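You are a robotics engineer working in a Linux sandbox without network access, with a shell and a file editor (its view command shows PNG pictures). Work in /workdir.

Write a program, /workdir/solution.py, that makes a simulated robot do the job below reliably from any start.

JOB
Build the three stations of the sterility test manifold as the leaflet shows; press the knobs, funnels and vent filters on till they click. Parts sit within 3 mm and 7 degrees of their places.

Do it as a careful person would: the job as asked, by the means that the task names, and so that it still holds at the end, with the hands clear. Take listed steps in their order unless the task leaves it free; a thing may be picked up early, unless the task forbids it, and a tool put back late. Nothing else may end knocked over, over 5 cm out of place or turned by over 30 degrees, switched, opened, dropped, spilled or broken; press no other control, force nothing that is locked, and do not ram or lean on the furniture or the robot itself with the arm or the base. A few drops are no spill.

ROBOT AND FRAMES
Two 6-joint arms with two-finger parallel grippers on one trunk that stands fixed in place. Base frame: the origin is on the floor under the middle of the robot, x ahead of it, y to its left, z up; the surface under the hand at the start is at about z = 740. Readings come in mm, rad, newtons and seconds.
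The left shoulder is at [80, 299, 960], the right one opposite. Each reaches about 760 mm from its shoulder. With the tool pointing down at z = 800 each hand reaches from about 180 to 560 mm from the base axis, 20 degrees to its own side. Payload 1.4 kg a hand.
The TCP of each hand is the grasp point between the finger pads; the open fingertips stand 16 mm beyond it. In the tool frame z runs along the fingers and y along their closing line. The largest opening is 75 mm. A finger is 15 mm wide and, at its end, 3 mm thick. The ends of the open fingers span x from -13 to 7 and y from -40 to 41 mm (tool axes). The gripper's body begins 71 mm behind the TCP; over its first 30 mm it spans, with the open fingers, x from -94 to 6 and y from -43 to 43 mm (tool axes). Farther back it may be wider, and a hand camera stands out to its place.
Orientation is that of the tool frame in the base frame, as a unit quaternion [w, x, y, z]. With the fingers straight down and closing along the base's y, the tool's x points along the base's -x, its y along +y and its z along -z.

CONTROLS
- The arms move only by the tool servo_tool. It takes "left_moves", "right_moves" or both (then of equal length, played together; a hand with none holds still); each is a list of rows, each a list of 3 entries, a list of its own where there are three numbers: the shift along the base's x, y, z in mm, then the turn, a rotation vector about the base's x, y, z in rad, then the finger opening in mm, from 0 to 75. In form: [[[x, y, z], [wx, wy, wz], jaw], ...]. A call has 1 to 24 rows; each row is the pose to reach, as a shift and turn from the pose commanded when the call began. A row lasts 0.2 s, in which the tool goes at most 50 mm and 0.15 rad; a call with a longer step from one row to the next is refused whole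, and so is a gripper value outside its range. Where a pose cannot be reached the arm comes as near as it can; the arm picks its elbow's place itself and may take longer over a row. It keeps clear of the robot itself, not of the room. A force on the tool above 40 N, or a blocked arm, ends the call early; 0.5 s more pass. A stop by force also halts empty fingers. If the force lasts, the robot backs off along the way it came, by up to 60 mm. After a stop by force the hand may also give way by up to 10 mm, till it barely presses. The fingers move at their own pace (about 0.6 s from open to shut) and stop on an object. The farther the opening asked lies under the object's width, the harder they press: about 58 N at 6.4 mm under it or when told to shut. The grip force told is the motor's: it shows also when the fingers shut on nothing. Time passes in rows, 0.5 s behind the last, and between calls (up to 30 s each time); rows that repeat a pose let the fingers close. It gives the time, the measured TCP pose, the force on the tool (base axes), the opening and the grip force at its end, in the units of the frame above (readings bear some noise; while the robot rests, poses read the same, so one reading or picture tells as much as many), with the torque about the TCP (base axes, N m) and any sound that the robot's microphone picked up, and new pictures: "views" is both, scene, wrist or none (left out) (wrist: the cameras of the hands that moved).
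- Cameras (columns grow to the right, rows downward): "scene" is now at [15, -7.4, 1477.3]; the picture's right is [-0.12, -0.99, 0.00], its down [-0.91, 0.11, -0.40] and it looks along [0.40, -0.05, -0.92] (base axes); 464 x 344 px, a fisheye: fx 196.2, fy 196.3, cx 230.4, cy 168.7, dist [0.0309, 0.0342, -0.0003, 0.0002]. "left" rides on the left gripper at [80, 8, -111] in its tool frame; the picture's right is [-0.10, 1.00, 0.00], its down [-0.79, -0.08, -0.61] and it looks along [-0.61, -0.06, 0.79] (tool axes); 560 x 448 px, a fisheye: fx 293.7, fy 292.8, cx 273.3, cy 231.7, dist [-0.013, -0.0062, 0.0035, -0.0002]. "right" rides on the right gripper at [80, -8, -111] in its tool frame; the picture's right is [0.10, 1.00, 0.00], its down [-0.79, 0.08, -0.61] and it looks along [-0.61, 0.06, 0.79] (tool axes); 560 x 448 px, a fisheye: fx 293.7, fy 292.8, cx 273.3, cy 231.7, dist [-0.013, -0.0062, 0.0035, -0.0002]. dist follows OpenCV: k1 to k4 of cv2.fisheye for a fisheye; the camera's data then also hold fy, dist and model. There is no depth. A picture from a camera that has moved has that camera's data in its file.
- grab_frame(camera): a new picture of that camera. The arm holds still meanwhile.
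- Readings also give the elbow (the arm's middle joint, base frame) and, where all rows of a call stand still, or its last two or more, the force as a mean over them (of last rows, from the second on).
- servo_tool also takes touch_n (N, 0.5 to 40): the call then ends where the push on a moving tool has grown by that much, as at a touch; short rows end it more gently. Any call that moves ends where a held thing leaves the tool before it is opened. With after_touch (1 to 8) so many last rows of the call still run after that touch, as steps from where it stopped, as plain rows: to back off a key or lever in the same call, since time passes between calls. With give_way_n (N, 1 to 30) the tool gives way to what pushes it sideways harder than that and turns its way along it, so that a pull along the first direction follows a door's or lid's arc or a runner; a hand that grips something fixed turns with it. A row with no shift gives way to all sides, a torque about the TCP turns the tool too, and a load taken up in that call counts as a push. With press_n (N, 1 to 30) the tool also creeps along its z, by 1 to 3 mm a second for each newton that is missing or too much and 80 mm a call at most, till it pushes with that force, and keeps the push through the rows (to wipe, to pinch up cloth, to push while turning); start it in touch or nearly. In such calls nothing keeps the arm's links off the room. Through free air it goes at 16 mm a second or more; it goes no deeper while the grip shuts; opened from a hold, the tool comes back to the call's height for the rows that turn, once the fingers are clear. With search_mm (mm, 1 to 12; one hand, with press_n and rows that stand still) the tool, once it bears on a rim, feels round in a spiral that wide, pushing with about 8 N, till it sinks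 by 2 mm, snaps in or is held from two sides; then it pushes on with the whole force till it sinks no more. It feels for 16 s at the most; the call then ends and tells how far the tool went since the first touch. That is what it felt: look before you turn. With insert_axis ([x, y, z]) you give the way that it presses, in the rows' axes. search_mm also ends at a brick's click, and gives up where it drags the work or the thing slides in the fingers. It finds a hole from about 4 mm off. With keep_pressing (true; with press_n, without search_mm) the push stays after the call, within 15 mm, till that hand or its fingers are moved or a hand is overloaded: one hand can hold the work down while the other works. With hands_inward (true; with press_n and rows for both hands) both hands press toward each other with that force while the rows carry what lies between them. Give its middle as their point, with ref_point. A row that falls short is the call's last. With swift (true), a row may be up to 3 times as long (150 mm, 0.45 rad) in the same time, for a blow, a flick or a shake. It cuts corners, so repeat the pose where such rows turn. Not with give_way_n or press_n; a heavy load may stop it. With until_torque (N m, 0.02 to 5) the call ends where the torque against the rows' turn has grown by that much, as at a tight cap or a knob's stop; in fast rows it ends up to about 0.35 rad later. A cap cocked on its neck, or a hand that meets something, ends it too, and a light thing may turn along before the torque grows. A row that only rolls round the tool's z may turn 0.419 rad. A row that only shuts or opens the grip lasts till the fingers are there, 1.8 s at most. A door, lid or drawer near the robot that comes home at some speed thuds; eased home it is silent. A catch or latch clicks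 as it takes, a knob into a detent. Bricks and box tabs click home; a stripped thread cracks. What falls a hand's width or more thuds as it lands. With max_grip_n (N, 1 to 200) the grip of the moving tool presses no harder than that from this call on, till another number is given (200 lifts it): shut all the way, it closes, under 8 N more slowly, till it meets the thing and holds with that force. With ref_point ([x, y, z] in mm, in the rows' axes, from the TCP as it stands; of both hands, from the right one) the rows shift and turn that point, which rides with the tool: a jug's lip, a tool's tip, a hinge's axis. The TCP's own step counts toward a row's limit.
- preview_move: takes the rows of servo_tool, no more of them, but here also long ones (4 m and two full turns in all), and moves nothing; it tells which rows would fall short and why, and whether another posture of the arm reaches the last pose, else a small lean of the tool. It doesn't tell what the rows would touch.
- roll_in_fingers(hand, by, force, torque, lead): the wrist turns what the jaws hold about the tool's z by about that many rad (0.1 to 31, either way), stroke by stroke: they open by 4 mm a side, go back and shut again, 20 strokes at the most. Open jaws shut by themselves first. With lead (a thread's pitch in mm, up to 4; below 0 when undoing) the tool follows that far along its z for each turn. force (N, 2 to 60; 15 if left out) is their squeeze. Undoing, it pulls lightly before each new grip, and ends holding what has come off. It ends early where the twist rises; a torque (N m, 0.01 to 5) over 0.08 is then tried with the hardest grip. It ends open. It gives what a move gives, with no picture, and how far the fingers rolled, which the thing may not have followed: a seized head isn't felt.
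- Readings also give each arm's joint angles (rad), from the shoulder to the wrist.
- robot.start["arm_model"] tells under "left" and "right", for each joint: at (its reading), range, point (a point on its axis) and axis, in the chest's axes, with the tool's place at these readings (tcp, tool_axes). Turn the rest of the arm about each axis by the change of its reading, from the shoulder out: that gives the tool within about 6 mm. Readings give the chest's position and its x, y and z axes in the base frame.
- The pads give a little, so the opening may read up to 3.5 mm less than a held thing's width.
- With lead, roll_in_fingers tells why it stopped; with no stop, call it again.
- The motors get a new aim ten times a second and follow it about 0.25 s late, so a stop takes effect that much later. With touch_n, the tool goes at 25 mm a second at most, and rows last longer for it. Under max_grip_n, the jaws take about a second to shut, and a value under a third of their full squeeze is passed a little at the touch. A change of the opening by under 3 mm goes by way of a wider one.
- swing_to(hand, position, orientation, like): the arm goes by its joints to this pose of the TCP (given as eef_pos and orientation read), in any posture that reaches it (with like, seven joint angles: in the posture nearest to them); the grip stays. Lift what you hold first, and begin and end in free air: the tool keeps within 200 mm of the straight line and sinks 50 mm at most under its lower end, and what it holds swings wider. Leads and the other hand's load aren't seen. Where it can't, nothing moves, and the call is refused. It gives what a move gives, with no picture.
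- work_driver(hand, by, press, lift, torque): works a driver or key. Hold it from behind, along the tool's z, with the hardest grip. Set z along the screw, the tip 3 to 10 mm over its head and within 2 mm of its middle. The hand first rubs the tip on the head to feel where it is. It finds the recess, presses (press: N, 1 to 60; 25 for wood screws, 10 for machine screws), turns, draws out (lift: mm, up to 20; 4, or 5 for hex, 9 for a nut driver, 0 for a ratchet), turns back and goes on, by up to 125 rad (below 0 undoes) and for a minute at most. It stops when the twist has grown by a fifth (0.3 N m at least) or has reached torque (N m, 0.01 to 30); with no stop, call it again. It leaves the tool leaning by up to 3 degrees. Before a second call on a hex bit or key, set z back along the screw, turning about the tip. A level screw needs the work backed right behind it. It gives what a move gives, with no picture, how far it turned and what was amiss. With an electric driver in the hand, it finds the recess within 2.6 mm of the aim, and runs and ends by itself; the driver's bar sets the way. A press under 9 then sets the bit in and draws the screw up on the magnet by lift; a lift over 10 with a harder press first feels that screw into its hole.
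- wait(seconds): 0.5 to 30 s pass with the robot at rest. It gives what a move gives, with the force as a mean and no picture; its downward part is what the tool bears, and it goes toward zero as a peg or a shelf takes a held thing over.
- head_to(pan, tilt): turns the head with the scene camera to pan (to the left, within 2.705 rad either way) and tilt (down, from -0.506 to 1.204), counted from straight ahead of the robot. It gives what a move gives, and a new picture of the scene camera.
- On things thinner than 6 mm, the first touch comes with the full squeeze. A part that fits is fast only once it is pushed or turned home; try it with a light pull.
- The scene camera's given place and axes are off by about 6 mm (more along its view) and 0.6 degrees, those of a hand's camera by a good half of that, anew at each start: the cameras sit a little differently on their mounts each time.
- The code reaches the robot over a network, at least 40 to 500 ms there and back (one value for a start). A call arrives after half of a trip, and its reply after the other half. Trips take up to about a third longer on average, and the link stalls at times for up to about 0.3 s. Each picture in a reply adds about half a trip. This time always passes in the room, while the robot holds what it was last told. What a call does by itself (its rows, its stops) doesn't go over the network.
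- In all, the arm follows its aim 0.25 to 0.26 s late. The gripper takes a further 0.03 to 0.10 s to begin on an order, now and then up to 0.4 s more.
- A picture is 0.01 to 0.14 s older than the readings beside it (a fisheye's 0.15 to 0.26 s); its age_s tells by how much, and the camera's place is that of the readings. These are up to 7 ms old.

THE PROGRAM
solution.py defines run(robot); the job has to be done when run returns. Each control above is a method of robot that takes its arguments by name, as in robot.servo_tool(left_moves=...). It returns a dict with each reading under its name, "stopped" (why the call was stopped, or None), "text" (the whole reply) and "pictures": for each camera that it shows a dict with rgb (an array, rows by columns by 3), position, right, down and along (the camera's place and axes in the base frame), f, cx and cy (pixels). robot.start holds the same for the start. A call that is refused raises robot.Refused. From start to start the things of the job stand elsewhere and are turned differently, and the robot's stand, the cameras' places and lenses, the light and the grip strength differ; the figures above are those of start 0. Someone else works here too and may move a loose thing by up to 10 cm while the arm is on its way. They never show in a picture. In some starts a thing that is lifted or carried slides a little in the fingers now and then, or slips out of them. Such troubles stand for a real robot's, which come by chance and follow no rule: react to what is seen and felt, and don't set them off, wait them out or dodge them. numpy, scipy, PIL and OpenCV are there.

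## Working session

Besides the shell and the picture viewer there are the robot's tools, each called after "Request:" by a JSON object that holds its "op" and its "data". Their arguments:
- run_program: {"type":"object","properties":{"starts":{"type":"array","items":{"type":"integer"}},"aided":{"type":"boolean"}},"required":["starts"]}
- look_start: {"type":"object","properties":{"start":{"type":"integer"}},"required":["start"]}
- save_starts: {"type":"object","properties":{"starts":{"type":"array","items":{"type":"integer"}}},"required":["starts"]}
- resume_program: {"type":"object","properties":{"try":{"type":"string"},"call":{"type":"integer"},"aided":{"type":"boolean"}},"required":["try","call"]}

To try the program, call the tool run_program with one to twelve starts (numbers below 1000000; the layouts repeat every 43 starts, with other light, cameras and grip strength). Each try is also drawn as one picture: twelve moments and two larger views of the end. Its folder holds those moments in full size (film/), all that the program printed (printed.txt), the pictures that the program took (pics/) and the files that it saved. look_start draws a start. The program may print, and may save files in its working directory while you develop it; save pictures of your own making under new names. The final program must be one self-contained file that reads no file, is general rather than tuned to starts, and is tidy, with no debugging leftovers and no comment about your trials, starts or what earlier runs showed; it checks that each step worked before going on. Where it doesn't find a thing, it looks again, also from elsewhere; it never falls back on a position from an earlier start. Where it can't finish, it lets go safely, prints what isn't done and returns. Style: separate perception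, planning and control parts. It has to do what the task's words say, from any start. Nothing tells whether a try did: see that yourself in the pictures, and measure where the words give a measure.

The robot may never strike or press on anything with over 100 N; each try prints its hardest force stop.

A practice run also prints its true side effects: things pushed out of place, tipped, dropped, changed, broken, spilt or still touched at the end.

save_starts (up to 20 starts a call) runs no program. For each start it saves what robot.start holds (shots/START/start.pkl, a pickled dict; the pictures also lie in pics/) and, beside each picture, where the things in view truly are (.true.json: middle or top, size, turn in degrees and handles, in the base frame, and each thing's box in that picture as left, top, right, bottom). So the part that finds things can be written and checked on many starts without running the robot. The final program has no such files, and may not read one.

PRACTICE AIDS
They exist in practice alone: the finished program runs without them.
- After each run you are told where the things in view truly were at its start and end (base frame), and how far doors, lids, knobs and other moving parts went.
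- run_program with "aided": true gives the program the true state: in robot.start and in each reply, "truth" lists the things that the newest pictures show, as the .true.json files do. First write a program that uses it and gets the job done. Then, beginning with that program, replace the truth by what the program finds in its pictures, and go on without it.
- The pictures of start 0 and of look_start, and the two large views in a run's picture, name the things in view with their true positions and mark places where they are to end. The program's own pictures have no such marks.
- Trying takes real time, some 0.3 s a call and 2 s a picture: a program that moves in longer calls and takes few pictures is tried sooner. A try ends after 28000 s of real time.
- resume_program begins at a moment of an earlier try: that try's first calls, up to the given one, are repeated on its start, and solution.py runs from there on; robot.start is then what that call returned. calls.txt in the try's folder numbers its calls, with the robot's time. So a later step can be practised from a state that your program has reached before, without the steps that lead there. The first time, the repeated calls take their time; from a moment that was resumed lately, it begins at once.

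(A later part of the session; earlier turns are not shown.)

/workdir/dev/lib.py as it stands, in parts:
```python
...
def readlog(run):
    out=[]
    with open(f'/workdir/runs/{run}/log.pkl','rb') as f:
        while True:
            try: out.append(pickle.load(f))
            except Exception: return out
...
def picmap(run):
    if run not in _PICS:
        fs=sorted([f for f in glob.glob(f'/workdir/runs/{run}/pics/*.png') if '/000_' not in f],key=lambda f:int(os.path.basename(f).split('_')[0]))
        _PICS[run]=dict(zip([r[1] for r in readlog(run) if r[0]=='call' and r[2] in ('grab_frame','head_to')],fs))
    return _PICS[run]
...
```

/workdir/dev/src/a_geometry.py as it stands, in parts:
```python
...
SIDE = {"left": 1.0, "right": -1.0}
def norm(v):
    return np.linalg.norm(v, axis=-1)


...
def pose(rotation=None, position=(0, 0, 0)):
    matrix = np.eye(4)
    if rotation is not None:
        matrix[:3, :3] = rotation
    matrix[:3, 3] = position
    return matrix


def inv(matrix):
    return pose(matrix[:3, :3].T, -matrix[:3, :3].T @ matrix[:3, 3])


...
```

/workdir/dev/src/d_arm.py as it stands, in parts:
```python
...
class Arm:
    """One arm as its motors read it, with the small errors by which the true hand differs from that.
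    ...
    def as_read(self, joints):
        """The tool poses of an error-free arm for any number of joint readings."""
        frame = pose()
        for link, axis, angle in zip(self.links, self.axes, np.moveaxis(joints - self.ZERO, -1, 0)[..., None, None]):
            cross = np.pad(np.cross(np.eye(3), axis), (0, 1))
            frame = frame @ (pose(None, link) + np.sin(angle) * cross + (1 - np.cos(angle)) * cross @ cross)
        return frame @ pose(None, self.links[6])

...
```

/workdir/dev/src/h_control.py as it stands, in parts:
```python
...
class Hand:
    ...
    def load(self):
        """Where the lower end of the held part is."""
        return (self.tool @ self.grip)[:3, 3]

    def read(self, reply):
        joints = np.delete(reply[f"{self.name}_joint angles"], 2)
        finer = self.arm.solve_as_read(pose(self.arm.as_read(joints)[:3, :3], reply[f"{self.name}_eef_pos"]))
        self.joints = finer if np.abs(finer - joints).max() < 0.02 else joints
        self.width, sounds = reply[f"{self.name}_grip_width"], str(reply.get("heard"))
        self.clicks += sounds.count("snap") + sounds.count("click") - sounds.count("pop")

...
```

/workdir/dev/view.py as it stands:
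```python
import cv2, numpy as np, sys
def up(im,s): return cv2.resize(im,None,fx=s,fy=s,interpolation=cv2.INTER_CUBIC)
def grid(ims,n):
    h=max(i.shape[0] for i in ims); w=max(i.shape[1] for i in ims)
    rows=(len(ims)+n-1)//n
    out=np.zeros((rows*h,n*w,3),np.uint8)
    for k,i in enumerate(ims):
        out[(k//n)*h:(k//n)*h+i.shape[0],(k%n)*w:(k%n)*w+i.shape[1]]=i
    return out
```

```bash
cd /workdir/dev; cat src/i_*.py
```

```text
# ======================================================================================
# Control: the job
# ======================================================================================

# Tool poses from which the left hand looks over its half of the table: x, y, z, heading, lean.
LOOKOUTS = ((280, 470, 950, 10, -5), (280, 150, 950, -15, -5), (430, 120, 920, -20, 10), (480, 230, 920, -95, 0),
            (460, 420, 920, 85, 0), (450, 400, 900, 5, 15))
OTHER_LOOKOUTS = ((300, 520, 900, 120, 0), (500, 520, 900, 45, 20), (580, 300, 900, 0, 25), (540, 80, 900, -60, 15),
                  (330, 60, 900, -130, 0), (270, 300, 900, -60, -10))
# How far the tries at a seat aim off, round by round; after the last round the part is gripped anew.
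AIMS = ((-0.3, -0.3, 0.9, -1.3), (0.3, 1.8, -2.2, -0.8))


def aligned(tool, part, goal):
    """The tool pose that puts a part, held as it is, onto the goal with the least turn."""
    return shifted(turned(tool, turn_onto(part.axis, goal.axis), part.place), goal.place - part.place)


class Job:
    """Mounts the parts in the leaflet's order."""

    def __init__(self, robot):
        self.robot = robot
        self.hands = {name: Hand(robot, name) for name in SIDE}
        self.world = World([hand.arm for hand in self.hands.values()])
        self.planner = Planner(self.world)
        self.tries = self.setbacks = self.silent = 0

    def route(self, hand, end):
        balls = hand_balls(max(hand.jaw, hand.width))
        if hand.held:
            balls = np.vstack([balls, load_balls(hand.held, hand.grip)])
        hand.follow(find_path(hand.arm, hand.joints, end, balls, self.planner.obstacles())[1:], 0.7 if hand.held else 1.0)
        if hand.aim_lost:
            hand.find_aim()
            hand.follow([end], 0.4)

    def park(self, *hands):
        for hand in hands:
            side = hand.arm.side
            end = hand.arm.solve_as_read(pose(facing(side * 50 * DEG, 0), (270, side * 540, 980)))
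            if np.abs(hand.joints - end).max() > 0.1:
                self.route(hand, end)

    def travel(self, hand, end):
        self.park(*(other for other in self.hands.values() if other is not hand))
        self.route(hand, end)

    def overview(self):
        self.park(*self.hands.values())
        for pan, tilt, least in ((0, 1.1, 0.41), (0.3, 0.95, 0.41), (-0.3, 1.2, 0.39), (0.05, 1.0, 0.34)):
            if self.world.take_overview(View(self.robot.head_to(pan=pan, tilt=tilt)["pictures"]["scene"]), least):
                return
        raise Setback("the manifold, a board or the leaflet is not to be seen")

    def survey(self):
        """Looks over the whole table, and from more places if parts are missing or things keep going wrong."""
        self.overview()
        views = []
        for lookouts in (LOOKOUTS, OTHER_LOOKOUTS):
            for hand, lookout in itertools.product(self.hands.values(), lookouts):
                joints, hand.jaw = self.planner.lookout(hand.arm, *lookout), 75
                if joints is not None:
                    self.travel(hand, joints)
                    views.append(hand.look())
                    hand.calibrated = hand.calibrated or fit_camera(views[-1], hand.width)
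            self.world.take_survey(views, any_tilt=lookouts is OTHER_LOOKOUTS)
            keep_world(self.world)  #D
            if self.setbacks < 3 and not any(map(self.world.lacking, KINDS)):
                break

    def fetch(self):
        """Picks up a part that is due, after a close look at it."""
        kind, parts, arms, near = self.world.next_kind(), self.world.due(), self.world.arms, None
        for _ in range(4):
            choice = self.planner.picking(parts, arms, near) if parts else Choice()
            if choice.cost == np.inf:
                self.world.stale |= near is None
                raise Setback(f"no {kind.name} can be taken as things stand")
            note("===== fetch" if near is None else "  replan", kind.name, round(choice.cost, 1), choice.arm.name, choice.part.place, choice.arm.solve(choice.tool))  #D
            hand, over = self.hands[choice.arm.name], choice.arm.solve(backed_off(choice.tool, APPROACH))
            if near is not None and np.abs(over - near).max() < 0.25:
                return self.take(hand, choice)
            hand.jaw = opening_for(kind)
            self.travel(hand, over)
            self.world.review(hand.look(), choice.part)
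            parts = [part for part in self.world.loose if part.kind is kind and norm(part.centre - choice.part.centre) < 20]
            arms, near = [hand.arm], hand.joints
            if self.world.stale or not parts:
                raise Setback(f"things have moved round the {kind.name}")
        raise Setback(f"found no steady way to take the {kind.name}")

    def straddle(self, hand, choice):
        """Lowers the open fingers round a part and says whether they got to the right height."""
        part = choice.part
        offset = choice.tool[:3, 3] - part.centre
        for slack in (1.2, 1.8, 3.0):
            hand.slide(backed_off(choice.tool, APPROACH - 10), 0.6)
            hand.slide(backed_off(choice.tool, 14))
            if refit(hand.look(), part, self.world.things(), 2, 1.5 * DEG).score < 0.33:
                break
            choice.tool[:3, 3] = part.centre + offset
            hand.sink(hand.tool[:3, 3], [backed_off(choice.tool, height)[:3, 3] for height in (8, 3.5, 0, 0)])
            note("  take miss", polar(hand, hand.tool[:3, 3] - choice.tool[:3, 3]))  #D
            if abs(hand.tool[2, 3] - choice.tool[2, 3]) < slack:
                return True
        hand.slide(backed_off(choice.tool, APPROACH))
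        return False

    def take(self, hand, choice):
        part, kind = choice.part, choice.part.kind
        if not self.straddle(hand, choice):
            raise Setback(f"the fingers do not get round the {kind.name}")
        hand.set_jaw(0)
        note("  closed", hand.width, 2 * kind.radius)  #D
        if not hand.holds(kind):
            self.release(hand, kind)
            raise Setback(f"the {kind.name} was not gripped")
        held = Part(kind, inv(hand.tool) @ part.pose)
        squared = turned(held.pose, turn_onto(held.axis, held.axis * [1, 0, 1]), held.centre)
        hand.held, hand.grip, self.tries = kind, shifted(squared, held.centre * [0, -1, 0]), 0
        self.world.loose.remove(part)
        hand.slide(shifted(hand.tool, 35 * UP))

    def release(self, hand, kind):
        hand.held = None
        hand.set_jaw(opening_for(kind) - 3)
        hand.slide(backed_off(hand.tool, APPROACH))

    def sight(self, hand, landmarks, slip=1.0):
        """Takes a picture while carrying; returns it, the held part as it is seen, and the landmarks found."""
        view = hand.look()
        found = self.world.register(view, landmarks)
        screen = view.screens.pop()
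        for reach in (slip, 7.0):
            fit = fit_held(view, hand.held, hand.grip, reach, self.world.built())
            if fit.score > 0.42:
                break
        else:
            raise Setback(f"the {hand.held.name} is not to be seen in the fingers")
        hand.grip, screen.pose = inv(hand.tool) @ fit.free.pose, inv(view.pose) @ fit.free.pose
        view.screens.append(screen)
        return view, fit.free, found

    def sight_seat(self, hand, station, slip=1.0):
        """Takes a picture over a seat and returns the held part as it is and as it should end up."""
        view, part, found = self.sight(hand, [self.world.manifold], slip)
        if not found:
            hand.slide(shifted(hand.tool, 20 * UP))
            self.overview()
            raise Setback("the manifold is not where it was")
        return part, self.world.sighted(view, hand.held, station)

    def deliver(self, hand, to_seat):
        choice = self.planner.delivery(hand.arm, hand.held, hand.grip, to_seat)
        if choice.cost == np.inf:
            raise Setback(f"found no place to leave the {hand.held.name}")
        note("===== deliver", round(choice.cost, 1), choice.part.station, choice.part.place, choice.arm.solve(choice.tool), "slant", round(angle_between(-choice.tool[:3, 2], UP) / DEG))  #D
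        if choice.part.station is None:
            self.set_down(hand, choice)
        else:
            self.mount(hand, choice)

    def set_down(self, hand, choice):
        goal = choice.part
        self.travel(hand, hand.arm.solve(shifted(choice.tool, APPROACH * UP)))
        self.attempt(self.sight, hand, self.world.landmarks, 2.5)
        down = aligned(hand.tool, Part(goal.kind, hand.tool @ hand.grip), goal)
        hand.slide(shifted(down, 15 * UP))
        hand.sink(hand.tool[:3, 3], [down[:3, 3] + height * UP for height in (5, -1, -4)])
        note("  set down", hand.tool[:3, 3] - down[:3, 3], force_of(hand))  #D
        hand.follow([hand.joints])
        self.world.loose.append(goal)
        self.release(hand, goal.kind)

    def mount(self, hand, choice):
        """Puts the held part into a seat. Later tries aim off along the line of sight, where pictures tell least."""
        kind, station = hand.held, choice.part.station
        over = kind.depth * UP + descent(hand.arm, choice.part.place, 42)
        self.travel(hand, hand.arm.solve(shifted(choice.tool, over)))
        hand.clicks = 0
        for bias in AIMS[self.tries - 1]:
            part, seat = self.sight_seat(hand, station, 2.5)
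            if angle_between(part.axis, seat.axis) > 12 * DEG:
                raise Setback(f"the {kind.name} has turned in the fingers")
            sight_line = unit(part.centre - (hand.tool @ hand.arm.camera)[:3, 3]) * [1, 1, 0]
            if self.insert(hand, part, seat, bias * sight_line):
                break
            hand.slide(shifted(hand.tool, (seat.place[2] + kind.depth + 12 - hand.load[2]) * UP), 0.2)
            hand.slide(shifted(hand.tool, seat.place + over - hand.load))
        else:
            raise Setback(f"the {kind.name} does not go into its seat")
        self.release(hand, kind)
        self.confirm(hand, kind, station)

    def insert(self, hand, part, seat, bias):
        """Comes down on the seat in stages, pushes the part home, and says whether it is in."""
        kind = part.kind

        def over_rim(height):
            return seat.place + bias + kind.depth * UP + descent(hand.arm, seat.place, height)

        hand.slide(shifted(aligned(hand.tool, part, seat), over_rim(20) - seat.place), 0.3)
        hand.sink(hand.load, [over_rim(14)])
        part, seat = self.sight_seat(hand, seat.station)
        note("  stage1 off", polar(hand, part.place - over_rim(14)), "tilt", round(angle_between(part.axis, seat.axis) / DEG, 1))  #D
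        hand.sink(part.place, [over_rim(8), over_rim(3.5)])
        part, seat = self.sight_seat(hand, seat.station)
        note("  stage2 off", polar(hand, part.place - over_rim(3.5)), "tilt", round(angle_between(part.axis, seat.axis) / DEG, 1), "bias", polar(hand, bias))  #D
        if norm((part.place - over_rim(4))[:2]) > 2.2 or angle_between(part.axis, seat.axis) > 3.5 * DEG:
            return False
        hand.creep(part.place, [over_rim(0.5), over_rim(0.5) - 5.5 * UP], 0.07)
        note("  entered", polar(hand, hand.load - seat.place), "of", kind.depth, "force", force_of(hand))  #D
        if (hand.load - seat.place)[2] > kind.depth - 2.2:
            hand.press(hand.load, 4)
            note("  NUDGED", polar(hand, hand.load - seat.place))  #D
            if not self.is_in(hand, seat.station):
                return False
        hand.creeping = True
        hand.creep(hand.load, [np.r_[hand.load[:2], seat.place[2] - 2]])
        note("  slid", polar(hand, hand.load - seat.place), "force", force_of(hand))  #D
        return self.push_home(hand, seat) or self.is_in(hand, seat.station)

    def push_home(self, hand, seat):
        """Presses ever harder till all that should click has clicked and stays so; says whether the part got home."""
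        clicks = seat.kind.clicks
        for force in (8 if clicks else 4, 10, 14, 20):
            if hand.clicks < 1:
                hand.press(hand.load, force)
                note("  pressed", force, polar(hand, hand.load - seat.place), "force", force_of(hand))  #D
            low = (hand.load - seat.place)[2] < 1.5
            hand.follow([hand.joints], 0.6)
            if hand.clicks >= clicks:
                return clicks or low
        return False

    def is_in(self, hand, station):
        """Whether a picture shows the held part inside its seat, or just over it and free to sink in."""
        hand.follow([hand.joints])
        part, seat = self.sight_seat(hand, station)
        kind, off = part.kind, part.place - seat.place
        note("  ON RIM?", polar(hand, off))  #D
        inside = off[2] < kind.depth - 2 and norm(off[:2]) < 4
        return hand.clicks > 0 or inside or (kind is MEMBRANE and off[2] < kind.depth + 3 and norm(off[:2]) < 1)

    def confirm(self, hand, kind, station):
        """Counts a part as mounted once it has clicked, or looks home and needs no click or gave none at three grips."""
        part, home = self.world.inspect(hand.look(), kind, station, 2.5 + 0.2 * self.setbacks)
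        note("  CHECK", kind.name, "home", home, "clicked", hand.clicks)  #D
        self.silent += home
        if hand.clicks > 0 if kind.clicks and self.silent < 3 else home:
            self.world.mounted.append((kind, station))
            return
        self.world.loose += [part] if part else []
        self.world.stale |= not part
        raise Setback(f"the {kind.name} is not home")

    def step(self):
        """Does the next thing that is to be done."""
        for hand in self.hands.values():
            if hand.held and not hand.holds(hand.held):
                kind, hand.held, self.world.stale = hand.held, None, True
                raise Setback(f"the {kind.name} has slipped out")
            if hand.held:
                self.tries += 1
                return self.deliver(hand, to_seat=self.tries <= len(AIMS))
        return self.survey() if self.world.stale else self.fetch()

    def attempt(self, action, *arguments):
        try:
            action(*arguments)
        except (Setback, self.robot.Refused) as setback:
            print(setback)
            note("SETBACK", setback)  #D
            return False
        return True

    def run(self):
        steps = 0
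        while self.world.next_kind() and steps < 50 and self.setbacks < 16:
            if not dev_go_on(): break  #D
            count, steps = len(self.world.mounted), steps + 1
            if not self.attempt(self.step):
                self.setbacks += 1
                self.world.stale |= self.setbacks % 4 == 0
            if len(self.world.mounted) > count:
                steps = self.setbacks = self.silent = 0
            self.planner.vary(min(self.setbacks, 6))
        for hand in self.hands.values():
            for _ in range(3):
                if hand.held:
                    self.attempt(self.deliver, hand, False)
            self.attempt(self.park, hand)
        for kind, (number, station) in itertools.product(KINDS, enumerate(STATIONS, 1)):
            if (kind, station) not in self.world.mounted:
                print(f"not done: the {kind.name} of station {number}")


def run(robot):
    robot = Spy(robot)  #D
    Job(robot).run()
```

```bash
cd /workdir/dev; cat devkit.py; echo ------; cat p1.py; echo ------; cat q7.py; echo -----; cat ed.py; cat w.sh; cat sh.py; ls /workdir/runs | tail -30
```

```text
# dev helpers, exec'd into the solution's namespace
import os, sys, time, pickle, json
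cv2.setNumThreads(1)
np.set_printoptions(precision=2,suppress=True,linewidth=220)
DEV=dict(t=0,calls=0,t0=time.time(),f=None,truth=[],log=None)
DEV_COUNT=1
def tw(t): return np.asarray(t)*[1,1,1,57.3,57.3,57.3]
def note(*a):
    if DEV['f']: print(f"[{DEV['calls']} {DEV['t']:.0f}s]",*a,file=DEV['f'],flush=True)
    elif DEV.get('talk'): print(*a)
def dump(*r):
    if DEV['log']: pickle.dump(r,DEV['log']);DEV['log'].flush()
View.number=-1;View.width=75
class Spy:
    def __init__(s,robot):
        s.r=robot;s.start=robot.start;s.Refused=robot.Refused
        DEV['f']=open('dbg.txt','w');DEV['log']=open('log.pkl','wb');s.take(robot.start)
    def take(s,d):
        for t in d.get('truth',[]):
            DEV['truth']=[o for o in DEV['truth'] if o['name']!=t['name'] or norm(np.subtract(o['centre'],t['centre']))>15]+[t]
    def __getattr__(s,n):
        def call(**kw):
            d=getattr(s.r,n)(**kw);DEV['calls']+=1;DEV['t']=d.get('t',DEV['t']);s.take(d)
            dump('call',DEV['calls'],n,kw,{k:v for k,v in d.items() if k!='pictures'},time.time()-DEV['t0'],time.process_time())
            extra={k:v for k,v in d.items() if k not in s.start and 'mean' not in k and 'joints allow' not in k and k!='stops so far'}
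            if extra and n!='grab_frame': note('   EXTRA',extra)
            return d
        return call
def shape_name(sh): return next((k.name for k in KINDS if k.shape is sh),'manifold' if sh is MANIFOLD else next((n+' board' for n,b in BOARDS.items() if b is sh),'?'))
_search=Fit.search
def _logged(self,*a,**k):
    r=_search(self,*a,**k);v=self.views[0]
    dump('fit',dict(pic=v.number,hand=v.arm and v.arm.name,cam=v.pose,mount=v.arm and v.arm.camera,width=v.width,who=sys._getframe(1).f_code.co_name,score=self.score,count=self.count,prior=self.prior,cov=self.prior_covariance,joints=v.joints,
        bodies=[(shape_name(b.shape),b.pose) for b in self.bodies],others=[(shape_name(b.shape),b.pose) for b in self.others if b not in self.bodies],screens=[(shape_name(b.shape),b.pose) for b in v.screens]))
    return r
Fit.search=_logged
def truth_part(t):
    k=[k for k in KINDS if k.name==t['name']][0]
    return Part(k,pose(None,[*t['centre'][:2],t['centre'][2]-k.shape.tubes[:,3].max()/2]))

DEV['limit']=1700
def dev_go_on(): return DEV['t']<DEV['limit']
def keep_view(view,hand): view.number=DEV['calls'];view.width=hand.width;dump('view',view.number,hand.name,hand.joints,hand.width)
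def world_state(w): return ([(a.errors.copy(),a.camera) for a in w.arms],[b.pose for b in w.landmarks],[(b.shape.hulls,b.pose) for b in w.scenery],[(p.kind.name,p.pose) for p in w.loose],[(k.name,s) for k,s in w.mounted])
def keep_world(w): dump('world',DEV['calls'],world_state(w))
def polar(hand,v):
    r=unit((hand.tool[:3,3]-hand.arm.links[0])*[1,1,0]);return np.array([v@r,v@np.cross(hand.arm.side*UP,r),v[2]])
def force_of(self):
    torques=(self.aim-self.joints)*self.STIFFNESS;weights=1/(self.FRICTION*self.STIFFNESS+150)
    slopes=self.arm.jacobian(self.joints,apply(self.tool,(0,0,15)))[:3].T
    return np.linalg.lstsq(slopes*weights[:,None],torques*weights,rcond=None)[0].round(1)
_step=Job.step
def _kept(self): keep_world(self.world);return _step(self)
Job.step=_kept
------
exec(open('lib.py').read())
_n=note
def note(*a):
    if 'no clear' in str(a[0]): print('[NOPATH %.0f]'%a[1],end='')
def simulate(w):
    P=Planner(w);J={a:a.solve_as_read(pose(facing(a.side*50*DEG,0),(270,a.side*540,980))) for a in w.arms}
    for n in range(30):
        kind=w.next_kind()
        if not kind: break
        parts=[p for p in w.loose if p.kind is kind];c=P.picking(parts,w.arms) if parts else Choice()
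        if c.cost==np.inf:
            print(f'\n  STUCK {kind.name}',[(p.centre.round(),round(p.tilt/DEG)) for p in parts]);
            if parts: w.loose.remove(parts[0])
            w.mounted.append((kind,w.free_seats(kind)[0].station));continue
        a=c.arm;j=a.solve(backed_off(c.tool,APPROACH));find_path(a,J[a],j,hand_balls(opening_for(kind)),P.obstacles())
        grip=inv(c.tool)@c.part.pose;w.loose.remove(c.part);d=P.delivery(a,kind,grip,True)
        if d.cost==np.inf: print('NOPLACE');break
        J[a]=a.solve(shifted(d.tool,(40+kind.depth)*UP));find_path(a,a.solve(shifted(c.tool,35*UP)),J[a],np.vstack([hand_balls(2*kind.radius),load_balls(kind,grip)]),P.obstacles())
        sl=lambda t:round(angle_between(-t[:3,2],UP)/DEG)
        print(f"{kind.name.split()[-1 if kind is not VENT else 0][:2]}{a.name[0].upper()}{c.cost:.0f}"+(f"(t{c.part.tilt/DEG:.0f} s{sl(c.tool)}>{sl(d.tool)})" if c.cost>4 else '')+('' if d.part.station is not None else f'STOP{d.part.centre[:2].round()}t{d.part.tilt/DEG:.0f}'),end=' ')
        if d.part.station is None: w.loose.append(d.part)
        else: w.mounted.append((kind,d.part.station))
if __name__=='__main__':
  for s in sys.argv[1:]:
    t0=time.time();print('start',s,end=': ');simulate(make_world(pickle.load(open(f'/tmp/world{s}.pkl','rb')))[0]);print(round(time.time()-t0),'s')
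------
exec(open('lib.py').read())
def held_sets(names,runs=('014','016'),n=3):
    out=[]
    for run in sorted(sum([glob.glob(f'/workdir/runs/{a}*') for a in runs],[])):
        run=os.path.basename(run);L=readlog(run);seq=[]
        for r in L+[('move',0,0,0,0,'release')]:
            if r[0]=='fit' and r[1]['who']=='fit_held' and r[1]['bodies'][0][0] in names: seq.append(r[1])
            if r[0]=='move' and r[5]=='release' and seq:
                g=inv(seq[0]['cam']@inv(seq[0]['mount']))@seq[0]['prior'];V=[]
                for f in seq[:n]:
                    k=KN[f['bodies'][0][0]];v,B,O=restore(run,dict(f,width=2*k.radius+2));v.arm=Arm(f['hand']);v.arm.camera=f['mount'];V.append((v,O))
                out.append((run,k,g,V));seq=[]
    return out
if __name__=='__main__':
  H=held_sets([FUNNEL.name],n=2);print(len(H))
  def fine(self,keep=3): return self.refine((1.0,0.8,0.8))
  Fit.search=fine;F=[(v,fit_held(v,k,g,1.0,O)) for _,k,g,V in H for v,O in V];print(np.mean([f.score for v,f in F]))
  def prof(z,rad,far):
    w=[]
    for v,f in F:
        o=Outline(v,Body(lathe([(z,rad)],[],2),f.free.pose));e=unit(apply(inv(f.free.pose),v.eye)[:2]);o.find_edges(2);c=o.local[:,:2]@e/rad
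        w+=list(o.misses(.5)[1][(c<-.5) if far==1 else (c>.5) if far==-1 else np.abs(c)<.5])
    return int(100*np.mean(w))
  R=np.arange(23.5,28.6,.5);print(R)
  for z in (67.6,9,0.5):
    for far in (1,0,-1): print(z,far,[prof(z,r,far) for r in R])
  for rad,far in ((25,1),(27.4,1),(25,-1),(27.4,-1)): print(rad,far,[prof(z,rad,far) for z in range(-3,14)])
-----
def sub(f,*pairs):
    p='/workdir/dev/src/'+f+'.py';s=open(p).read()
    for a,b in zip(pairs[::2],pairs[1::2]):
        assert s.count(a)==1,(f,s.count(a),a[:70]);s=s.replace(a,b)
    open(p,'w').write(s)
def between(f,a,b,new):
    p='/workdir/dev/src/'+f+'.py';s=open(p).read();assert s.count(a)==1,(f,a);i=s.index(a);j=s.index(b,i) if b else len(s)
    open(p,'w').write(s[:i]+new+s[j:])
# w.sh run a b [pattern-to-drop]
awk -F'[][ ]' -v a=$2 -v b=$3 '$2>=a && $2<=b' /workdir/runs/$1/dbg.txt | grep -v "${4:-zzzz}" | sed 's/  */ /g' | cut -c1-${W:-135}
exec(open('lib.py').read())
# usage: sh.py [c] run:pic ... ; draws all fits of those pictures
ims=[];crop='c' in sys.argv
for a in sys.argv[1:]:
    if ':' not in a: continue
    run,ns=a.split(':');L=readlog(run)
    for n in map(int,ns.split(',')):
        R=[r[1] for r in L if r[0]=='fit' and r[1]['pic']==n and r[1]['who']!='fit_camera']
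        if not R: ims.append(label(load_view(run,n).rgb[::-1,::-1,::-1].copy(),n));continue
        v,B,O=restore(run,R[-1]);v.screens=v.screens[:1];allB=[b for r in R[::-1] for b in restore(run,r)[1]]
        if crop: ims+=[label(draw(v,allB,6,crop=1,size=300,gamma=.7),f'{n} {R[-1]["score"]:.2f}')]
        else: ims.append(label(draw(v,allB,2,size=560),n))
cv2.imwrite('../v/a.png',grid(ims,4 if crop else 3 if len(ims)>4 else 2))
011_start12
011_start16
011_start4
012_start0
012_start12
012_start16
012_start4
013_start17
014_start12
014_start16
014_start17
014_start4
015_start1
015_start15
015_start21
015_start22
015_start3
015_start6
015_start7
015_start8
016_start1
016_start15
016_start21
016_start22
016_start3
016_start6
016_start7
016_start8
017_start3
018_start3
```

```bash
cd /workdir/dev; cat q.py; python3 q.py 016_start21 335 340 | cut -c1-400; cat lib.py
```

```text
exec(open('lib.py').read())
run=sys.argv[1];a,b=map(int,sys.argv[2:4]);L=readlog(run);n=0
for r in L:
    if r[0]=='call':
        n=r[1]
        if a<=n<=b:
            d=r[4];print(n,r[2],d.get('t'),{k:len(v) for k,v in r[3].items() if 'moves' in k},[np.round(d[k],3) for k in d if 'joint angles' in k and k.split('_')[0] in str(r[3])[:20]])
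            if r[2]=='grab_frame': P=load_pic(run,n);print('   ',P['position'],P.get('age_s'))
    if r[0]=='move' and a<=n<=b: print('   aim',r[4][-1].round(3),r[5])
    if r[0]=='fit' and a<=n<=b: print('   fit',r[1]['who'],round(r[1]['score'],2),r[1]['prior'][:3,3])
335 grab_frame None {} []
    [394.6, -112.7, 956.0] 0.189
   fit match 0.58 [ 388.78 -109.4   954.  ]
   fit refit 0.37 [499.56 -27.2  772.  ]
   fit refit 0.59 [499.52 -27.52 800.78]
336 servo_tool 555.0 {'right_moves': 8} [array([0.27, 1.18, 0.  , 0.54, 1.07, 1.53, 0.01])]
   aim [0.27 1.16 0.58 1.05 1.52 0.01] route
337 grab_frame None {} []
    [487.4, -185.2, 918.7] 0.186
   fit match 0.09 [ 481.61 -184.53  917.63]
   fit refit 0.27 [ 586.9  -136.96  746.32]
338 servo_tool 562.7 {'right_moves': 4} [array([0.29, 0.99, 0.  , 0.93, 0.74, 1.6 , 0.17])]
   aim [0.29 1.   0.91 0.75 1.61 0.17] route
339 grab_frame None {} []
    [480.5, -164.5, 904.4] 0.176
   fit match 0.1 [ 475.03 -163.16  902.32]
   fit refit 0.35 [ 583.73 -131.78  760.78]
340 servo_tool 570.7 {'right_moves': 21} [array([-0.85,  0.37,  0.  ,  1.39,  1.39,  1.57,  0.02])]
   aim [-0.85  0.35  1.41  1.38  1.57  0.02] route
import glob,os
os.environ['OPENBLAS_NUM_THREADS']='1'
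for _f in sorted(glob.glob('/workdir/dev/src/*.py')):
    exec(compile(open(_f).read(),_f,'exec'))
exec(open('/workdir/dev/devkit.py').read())
from view import up, grid
np.set_printoptions(precision=2,suppress=True,linewidth=220)
def snaps(run):
    L=pickle.load(open(f'/workdir/runs/{run}/log.pkl','rb'))
    return [dict(d,cam=list(d['pictures'])[0],P=list(d['pictures'].values())[0]) for k,d in L if k=='snap']
def draw(view,bodies,s=2,flip=True,crop=None,others=None,size=None,gamma=1):
    im=up((255*(view.rgb[:,:,::-1]/255.)**gamma).astype(np.uint8),s);allp=[]
    for b in bodies:
        o=Outline(view,b,bodies if others is None else others)
        if not len(o): continue
        o.find_edges(3);m,w=o.misses(0.8);allp.append(o.pixels)
        for p,k in zip(o.pixels,w):
            cv2.circle(im,tuple(np.round(((p+.5)*s-.5)*16).astype(int)),12 if s<5 else 20,(0,255,0) if k>.5 else (0,0,255),-1,cv2.LINE_AA,4)
    if crop is not None and allp:
        p=np.vstack(allp) if crop=='all' else allp[0];c=(p.max(0)+p.min(0))/2*s;r=int(((p.max(0)-p.min(0)).max()/2+8)*s)
        im=cv2.getRectSubPix(im,(2*r,2*r),tuple(map(float,c)))
    if size: im=cv2.resize(im,(size,size*im.shape[0]//im.shape[1]),interpolation=cv2.INTER_AREA)
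    return im[::-1,::-1].copy() if flip else im
def label(im,t): return cv2.putText(im,str(t),(4,16),0,.5,(0,255,255),1,cv2.LINE_AA)
def readlog(run):
    out=[]
    with open(f'/workdir/runs/{run}/log.pkl','rb') as f:
        while True:
            try: out.append(pickle.load(f))
            except Exception: return out
_PICS={}
def picmap(run):
    if run not in _PICS:
        fs=sorted([f for f in glob.glob(f'/workdir/runs/{run}/pics/*.png') if '/000_' not in f],key=lambda f:int(os.path.basename(f).split('_')[0]))
        _PICS[run]=dict(zip([r[1] for r in readlog(run) if r[0]=='call' and r[2] in ('grab_frame','head_to')],fs))
    return _PICS[run]
def load_pic(run,n):
    f=picmap(run)[n];P=json.load(open(f[:-4]+'.json'));P['rgb']=cv2.imread(f)[:,:,::-1];return P
def load_view(run,n):
    v=View(load_pic(run,n));v.number=n;return v
SHAPES={**{k.name:k.shape for k in KINDS},'manifold':MANIFOLD,**{n+' board':b for n,b in BOARDS.items()}}
def restore(run,r):
    v=load_view(run,r['pic']);v.pose=r['cam']
    v.screens=[Body(SHAPES[n] if n!='?' else gripper_shapes(SIDE[r['hand']],r['width'])[1],p) for n,p in r['screens']]
    return v,[Body(SHAPES[n],p) for n,p in r['bodies'] if n!='?'],[Body(SHAPES[n],p) for n,p in r['others'] if n!='?']
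SV=[1,4,6,8,12,15,16,17,18,20,23,27]
def all_truth(run):
    T=[]
    for r in readlog(run):
        if r[0]=='call':
            for t in r[4].get('truth',[]): T=[o for o in T if o['name']!=t['name'] or norm(np.subtract(o['centre'],t['centre']))>15]+[t]
    return T
KN={k.name:k for k in KINDS}
def make_world(state):
    A,B,S,P,*M=state;arms={n:Arm(n) for n in SIDE};w=World(list(arms.values()))
    for a,x in zip(w.arms,A): a.errors,a.camera=x
    for b,p in zip(w.landmarks,B): b.pose=p
    w.scenery=[Body(Shape(hulls=h) if k else LEAFLET,p) for k,(h,p) in enumerate(S)];w.loose=[Part(KN[n],p) for n,p in P];w.mounted=[(KN[n],s) for n,s in (M[0] if M else [])]
    return w,arms
```

```bash
cd /workdir/dev; cat > /tmp/x1.py <<'E'
exec(open('lib.py').read())
for run in ['016_start21','016_start1']:
  L=readlog(run);out=[];aim={}
  for r in L:
    if r[0]=='move': aim[r[1]]=r[4][-1];rate=np.abs(np.diff([r[3],*r[4]],axis=0)).max(0);who=r[5]
    if r[0]=='view':
        _,n,h,j,w=r;P=json.load(open(picmap(run)[n][:-4]+'.json'));a=Arm(h)
        c=inv(a.as_read(j))@pose(np.c_[P['right'],P['down'],P['along']],P['position'])
        out.append((n,h,c[:3,3],np.abs(aim[h]-j).max(),rate,who))
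  for h in SIDE:
    m=np.median([o[2] for o in out if o[1]==h],axis=0)
    for o in out:
        if o[1]==h and (norm(o[2]-m)>2 or o[3]>0.015): print(run,o[0],h,(o[2]-m).round(1),round(o[3],3),o[4],o[5])
  print(np.percentile([o[3] for o in out],[50,90,99]))
E
python3 /tmp/x1.py
```

```text
Traceback (most recent call last):
  File "/tmp/x1.py", line 1, in <module>
    exec(open('lib.py').read())
    ~~~~^^^^^^^^^^^^^^^^^^^^^^^
  File "<string>", line 6, in <module>
ModuleNotFoundError: No module named 'view'
```

```bash
cd /workdir/dev; PYTHONPATH=. python3 /tmp/x1.py | head -40
```

```text
Traceback (most recent call last):
  File "/tmp/x1.py", line 1, in <module>
    exec(open('lib.py').read())
    ~~~~^^^^^^^^^^^^^^^^^^^^^^^
  File "<string>", line 4, in <module>
  File "/workdir/dev/src/a_geometry.py", line 12, in <module>
    import cv2
ModuleNotFoundError: No module named 'cv2'
```

```bash
cd /workdir/dev; python3 - < /tmp/x1.py | head -40
```

```text
016_start21 33 left [0.1 0.2 0.2] 0.016 [0.03 0.01 0.15 0.18 0.   0.  ] route
016_start21 92 left [ 0.3 -0.2  0.2] 0.02 [0.02 0.02 0.03 0.01 0.   0.  ] route
016_start21 121 left [0.2 0.1 0.1] 0.017 [0.07 0.06 0.09 0.07 0.   0.  ] route
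016_start21 161 left [0.2 0.  0.3] 0.023 [0.   0.   0.01 0.01 0.   0.  ] creep
016_start21 222 left [0.3 0.  0. ] 0.017 [0.07 0.07 0.16 0.08 0.01 0.03] route
016_start21 232 left [0.1 0.1 0. ] 0.025 [0.05 0.07 0.12 0.08 0.   0.01] route
016_start21 235 left [-0.2 -0.  -0.3] 0.017 [0. 0. 0. 0. 0. 0.] creep
016_start21 250 left [-0.2  0.2 -0.2] 0.044 [0.   0.02 0.02 0.03 0.   0.  ] slide
016_start21 255 left [ 0.1 -0.1 -0.1] 0.019 [0.   0.02 0.   0.02 0.   0.  ] slide
016_start21 286 left [-0.1 -0.3  0.3] 0.018 [0.05 0.03 0.1  0.18 0.01 0.01] route
016_start21 299 left [ 0.2 -0.1 -0.3] 0.021 [0.   0.   0.01 0.02 0.   0.  ] creep
016_start21 302 left [ 0.3  0.  -0.2] 0.021 [0.   0.   0.01 0.01 0.   0.  ] creep
016_start21 309 left [ 0.1  0.  -0. ] 0.021 [0.   0.01 0.04 0.05 0.   0.  ] slide
016_start21 343 left [0.3 0.3 0.5] 0.025 [0.06 0.01 0.04 0.01 0.01 0.06] route
016_start21 345 left [ 0.2  0.1 -0.1] 0.017 [0.13 0.01 0.02 0.02 0.01 0.08] route
016_start21 540 left [-0.1 -0.1 -0.3] 0.018 [0.   0.   0.01 0.01 0.   0.  ] creep
016_start21 548 left [-0.2 -0.3  0.1] 0.033 [0.05 0.06 0.13 0.14 0.09 0.13] route
016_start21 551 left [0.2 0.1 0.3] 0.019 [0.   0.02 0.02 0.03 0.   0.  ] slide
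016_start21 565 left [ 0.  -0.1 -0.1] 0.027 [0.   0.   0.01 0.01 0.   0.  ] creep
016_start21 312 right [-0.2  0.1 -0.5] 0.027 [0.07 0.08 0.07 0.05 0.   0.01] route
016_start21 315 right [ 0.1  0.3 -0. ] 0.019 [0.   0.01 0.03 0.03 0.   0.  ] slide
016_start21 337 right [0.9 0.1 1.7] 0.046 [0.08 0.13 0.24 0.15 0.01 0.01] route
016_start21 339 right [ 0.2  0.  -0.7] 0.029 [0.01 0.09 0.18 0.16 0.04 0.08] route
016_start21 361 right [-0.  -0.1 -0. ] 0.018 [0.02 0.09 0.12 0.04 0.01 0.04] route
016_start21 366 right [ 0.4  0.  -0.3] 0.015 [0.02 0.   0.   0.   0.   0.09] route
016_start21 370 right [0.5 0.2 0.3] 0.023 [0.08 0.08 0.12 0.   0.   0.02] route
016_start21 380 right [0.  0.1 0.1] 0.025 [0.   0.01 0.04 0.04 0.   0.  ] slide
016_start21 412 right [-0.2 -0.   0.2] 0.022 [0.05 0.06 0.13 0.07 0.   0.01] route
016_start21 425 right [-0.3  0.3 -0.2] 0.04 [0.   0.01 0.08 0.07 0.   0.  ] slide
[0.01 0.02 0.04]
016_start1 11 left [ 0.3 -0.6  0. ] 0.016 [0.02 0.01 0.01 0.02 0.01 0.14] route
016_start1 97 left [-0.6 -0.  -0. ] 0.041 [0.07 0.06 0.07 0.06 0.   0.01] route
016_start1 129 left [-0.6  0.2  0. ] 0.015 [0.   0.03 0.02 0.04 0.   0.  ] slide
016_start1 172 left [-0.2 -0.1 -0. ] 0.019 [0.   0.01 0.01 0.   0.   0.  ] creep
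016_start1 201 left [ 0.3 -0.5 -0.1] 0.02 [0.   0.   0.01 0.01 0.   0.  ] creep
016_start1 279 left [-0.1  0.2 -0.1] 0.015 [0.   0.   0.01 0.02 0.   0.  ] creep
016_start1 46 right [0.1 0.5 0.4] 0.022 [0.   0.02 0.02 0.   0.   0.  ] creep
016_start1 49 right [-0.3 -0.1 -0.5] 0.019 [0.   0.01 0.01 0.   0.   0.  ] creep
016_start1 56 right [ 0.  -0.3 -0.1] 0.018 [0.   0.02 0.04 0.05 0.   0.  ] slide
016_start1 74 right [-0.1 -0.  -0.3] 0.017 [0.   0.01 0.01 0.   0.   0.  ] creep
```

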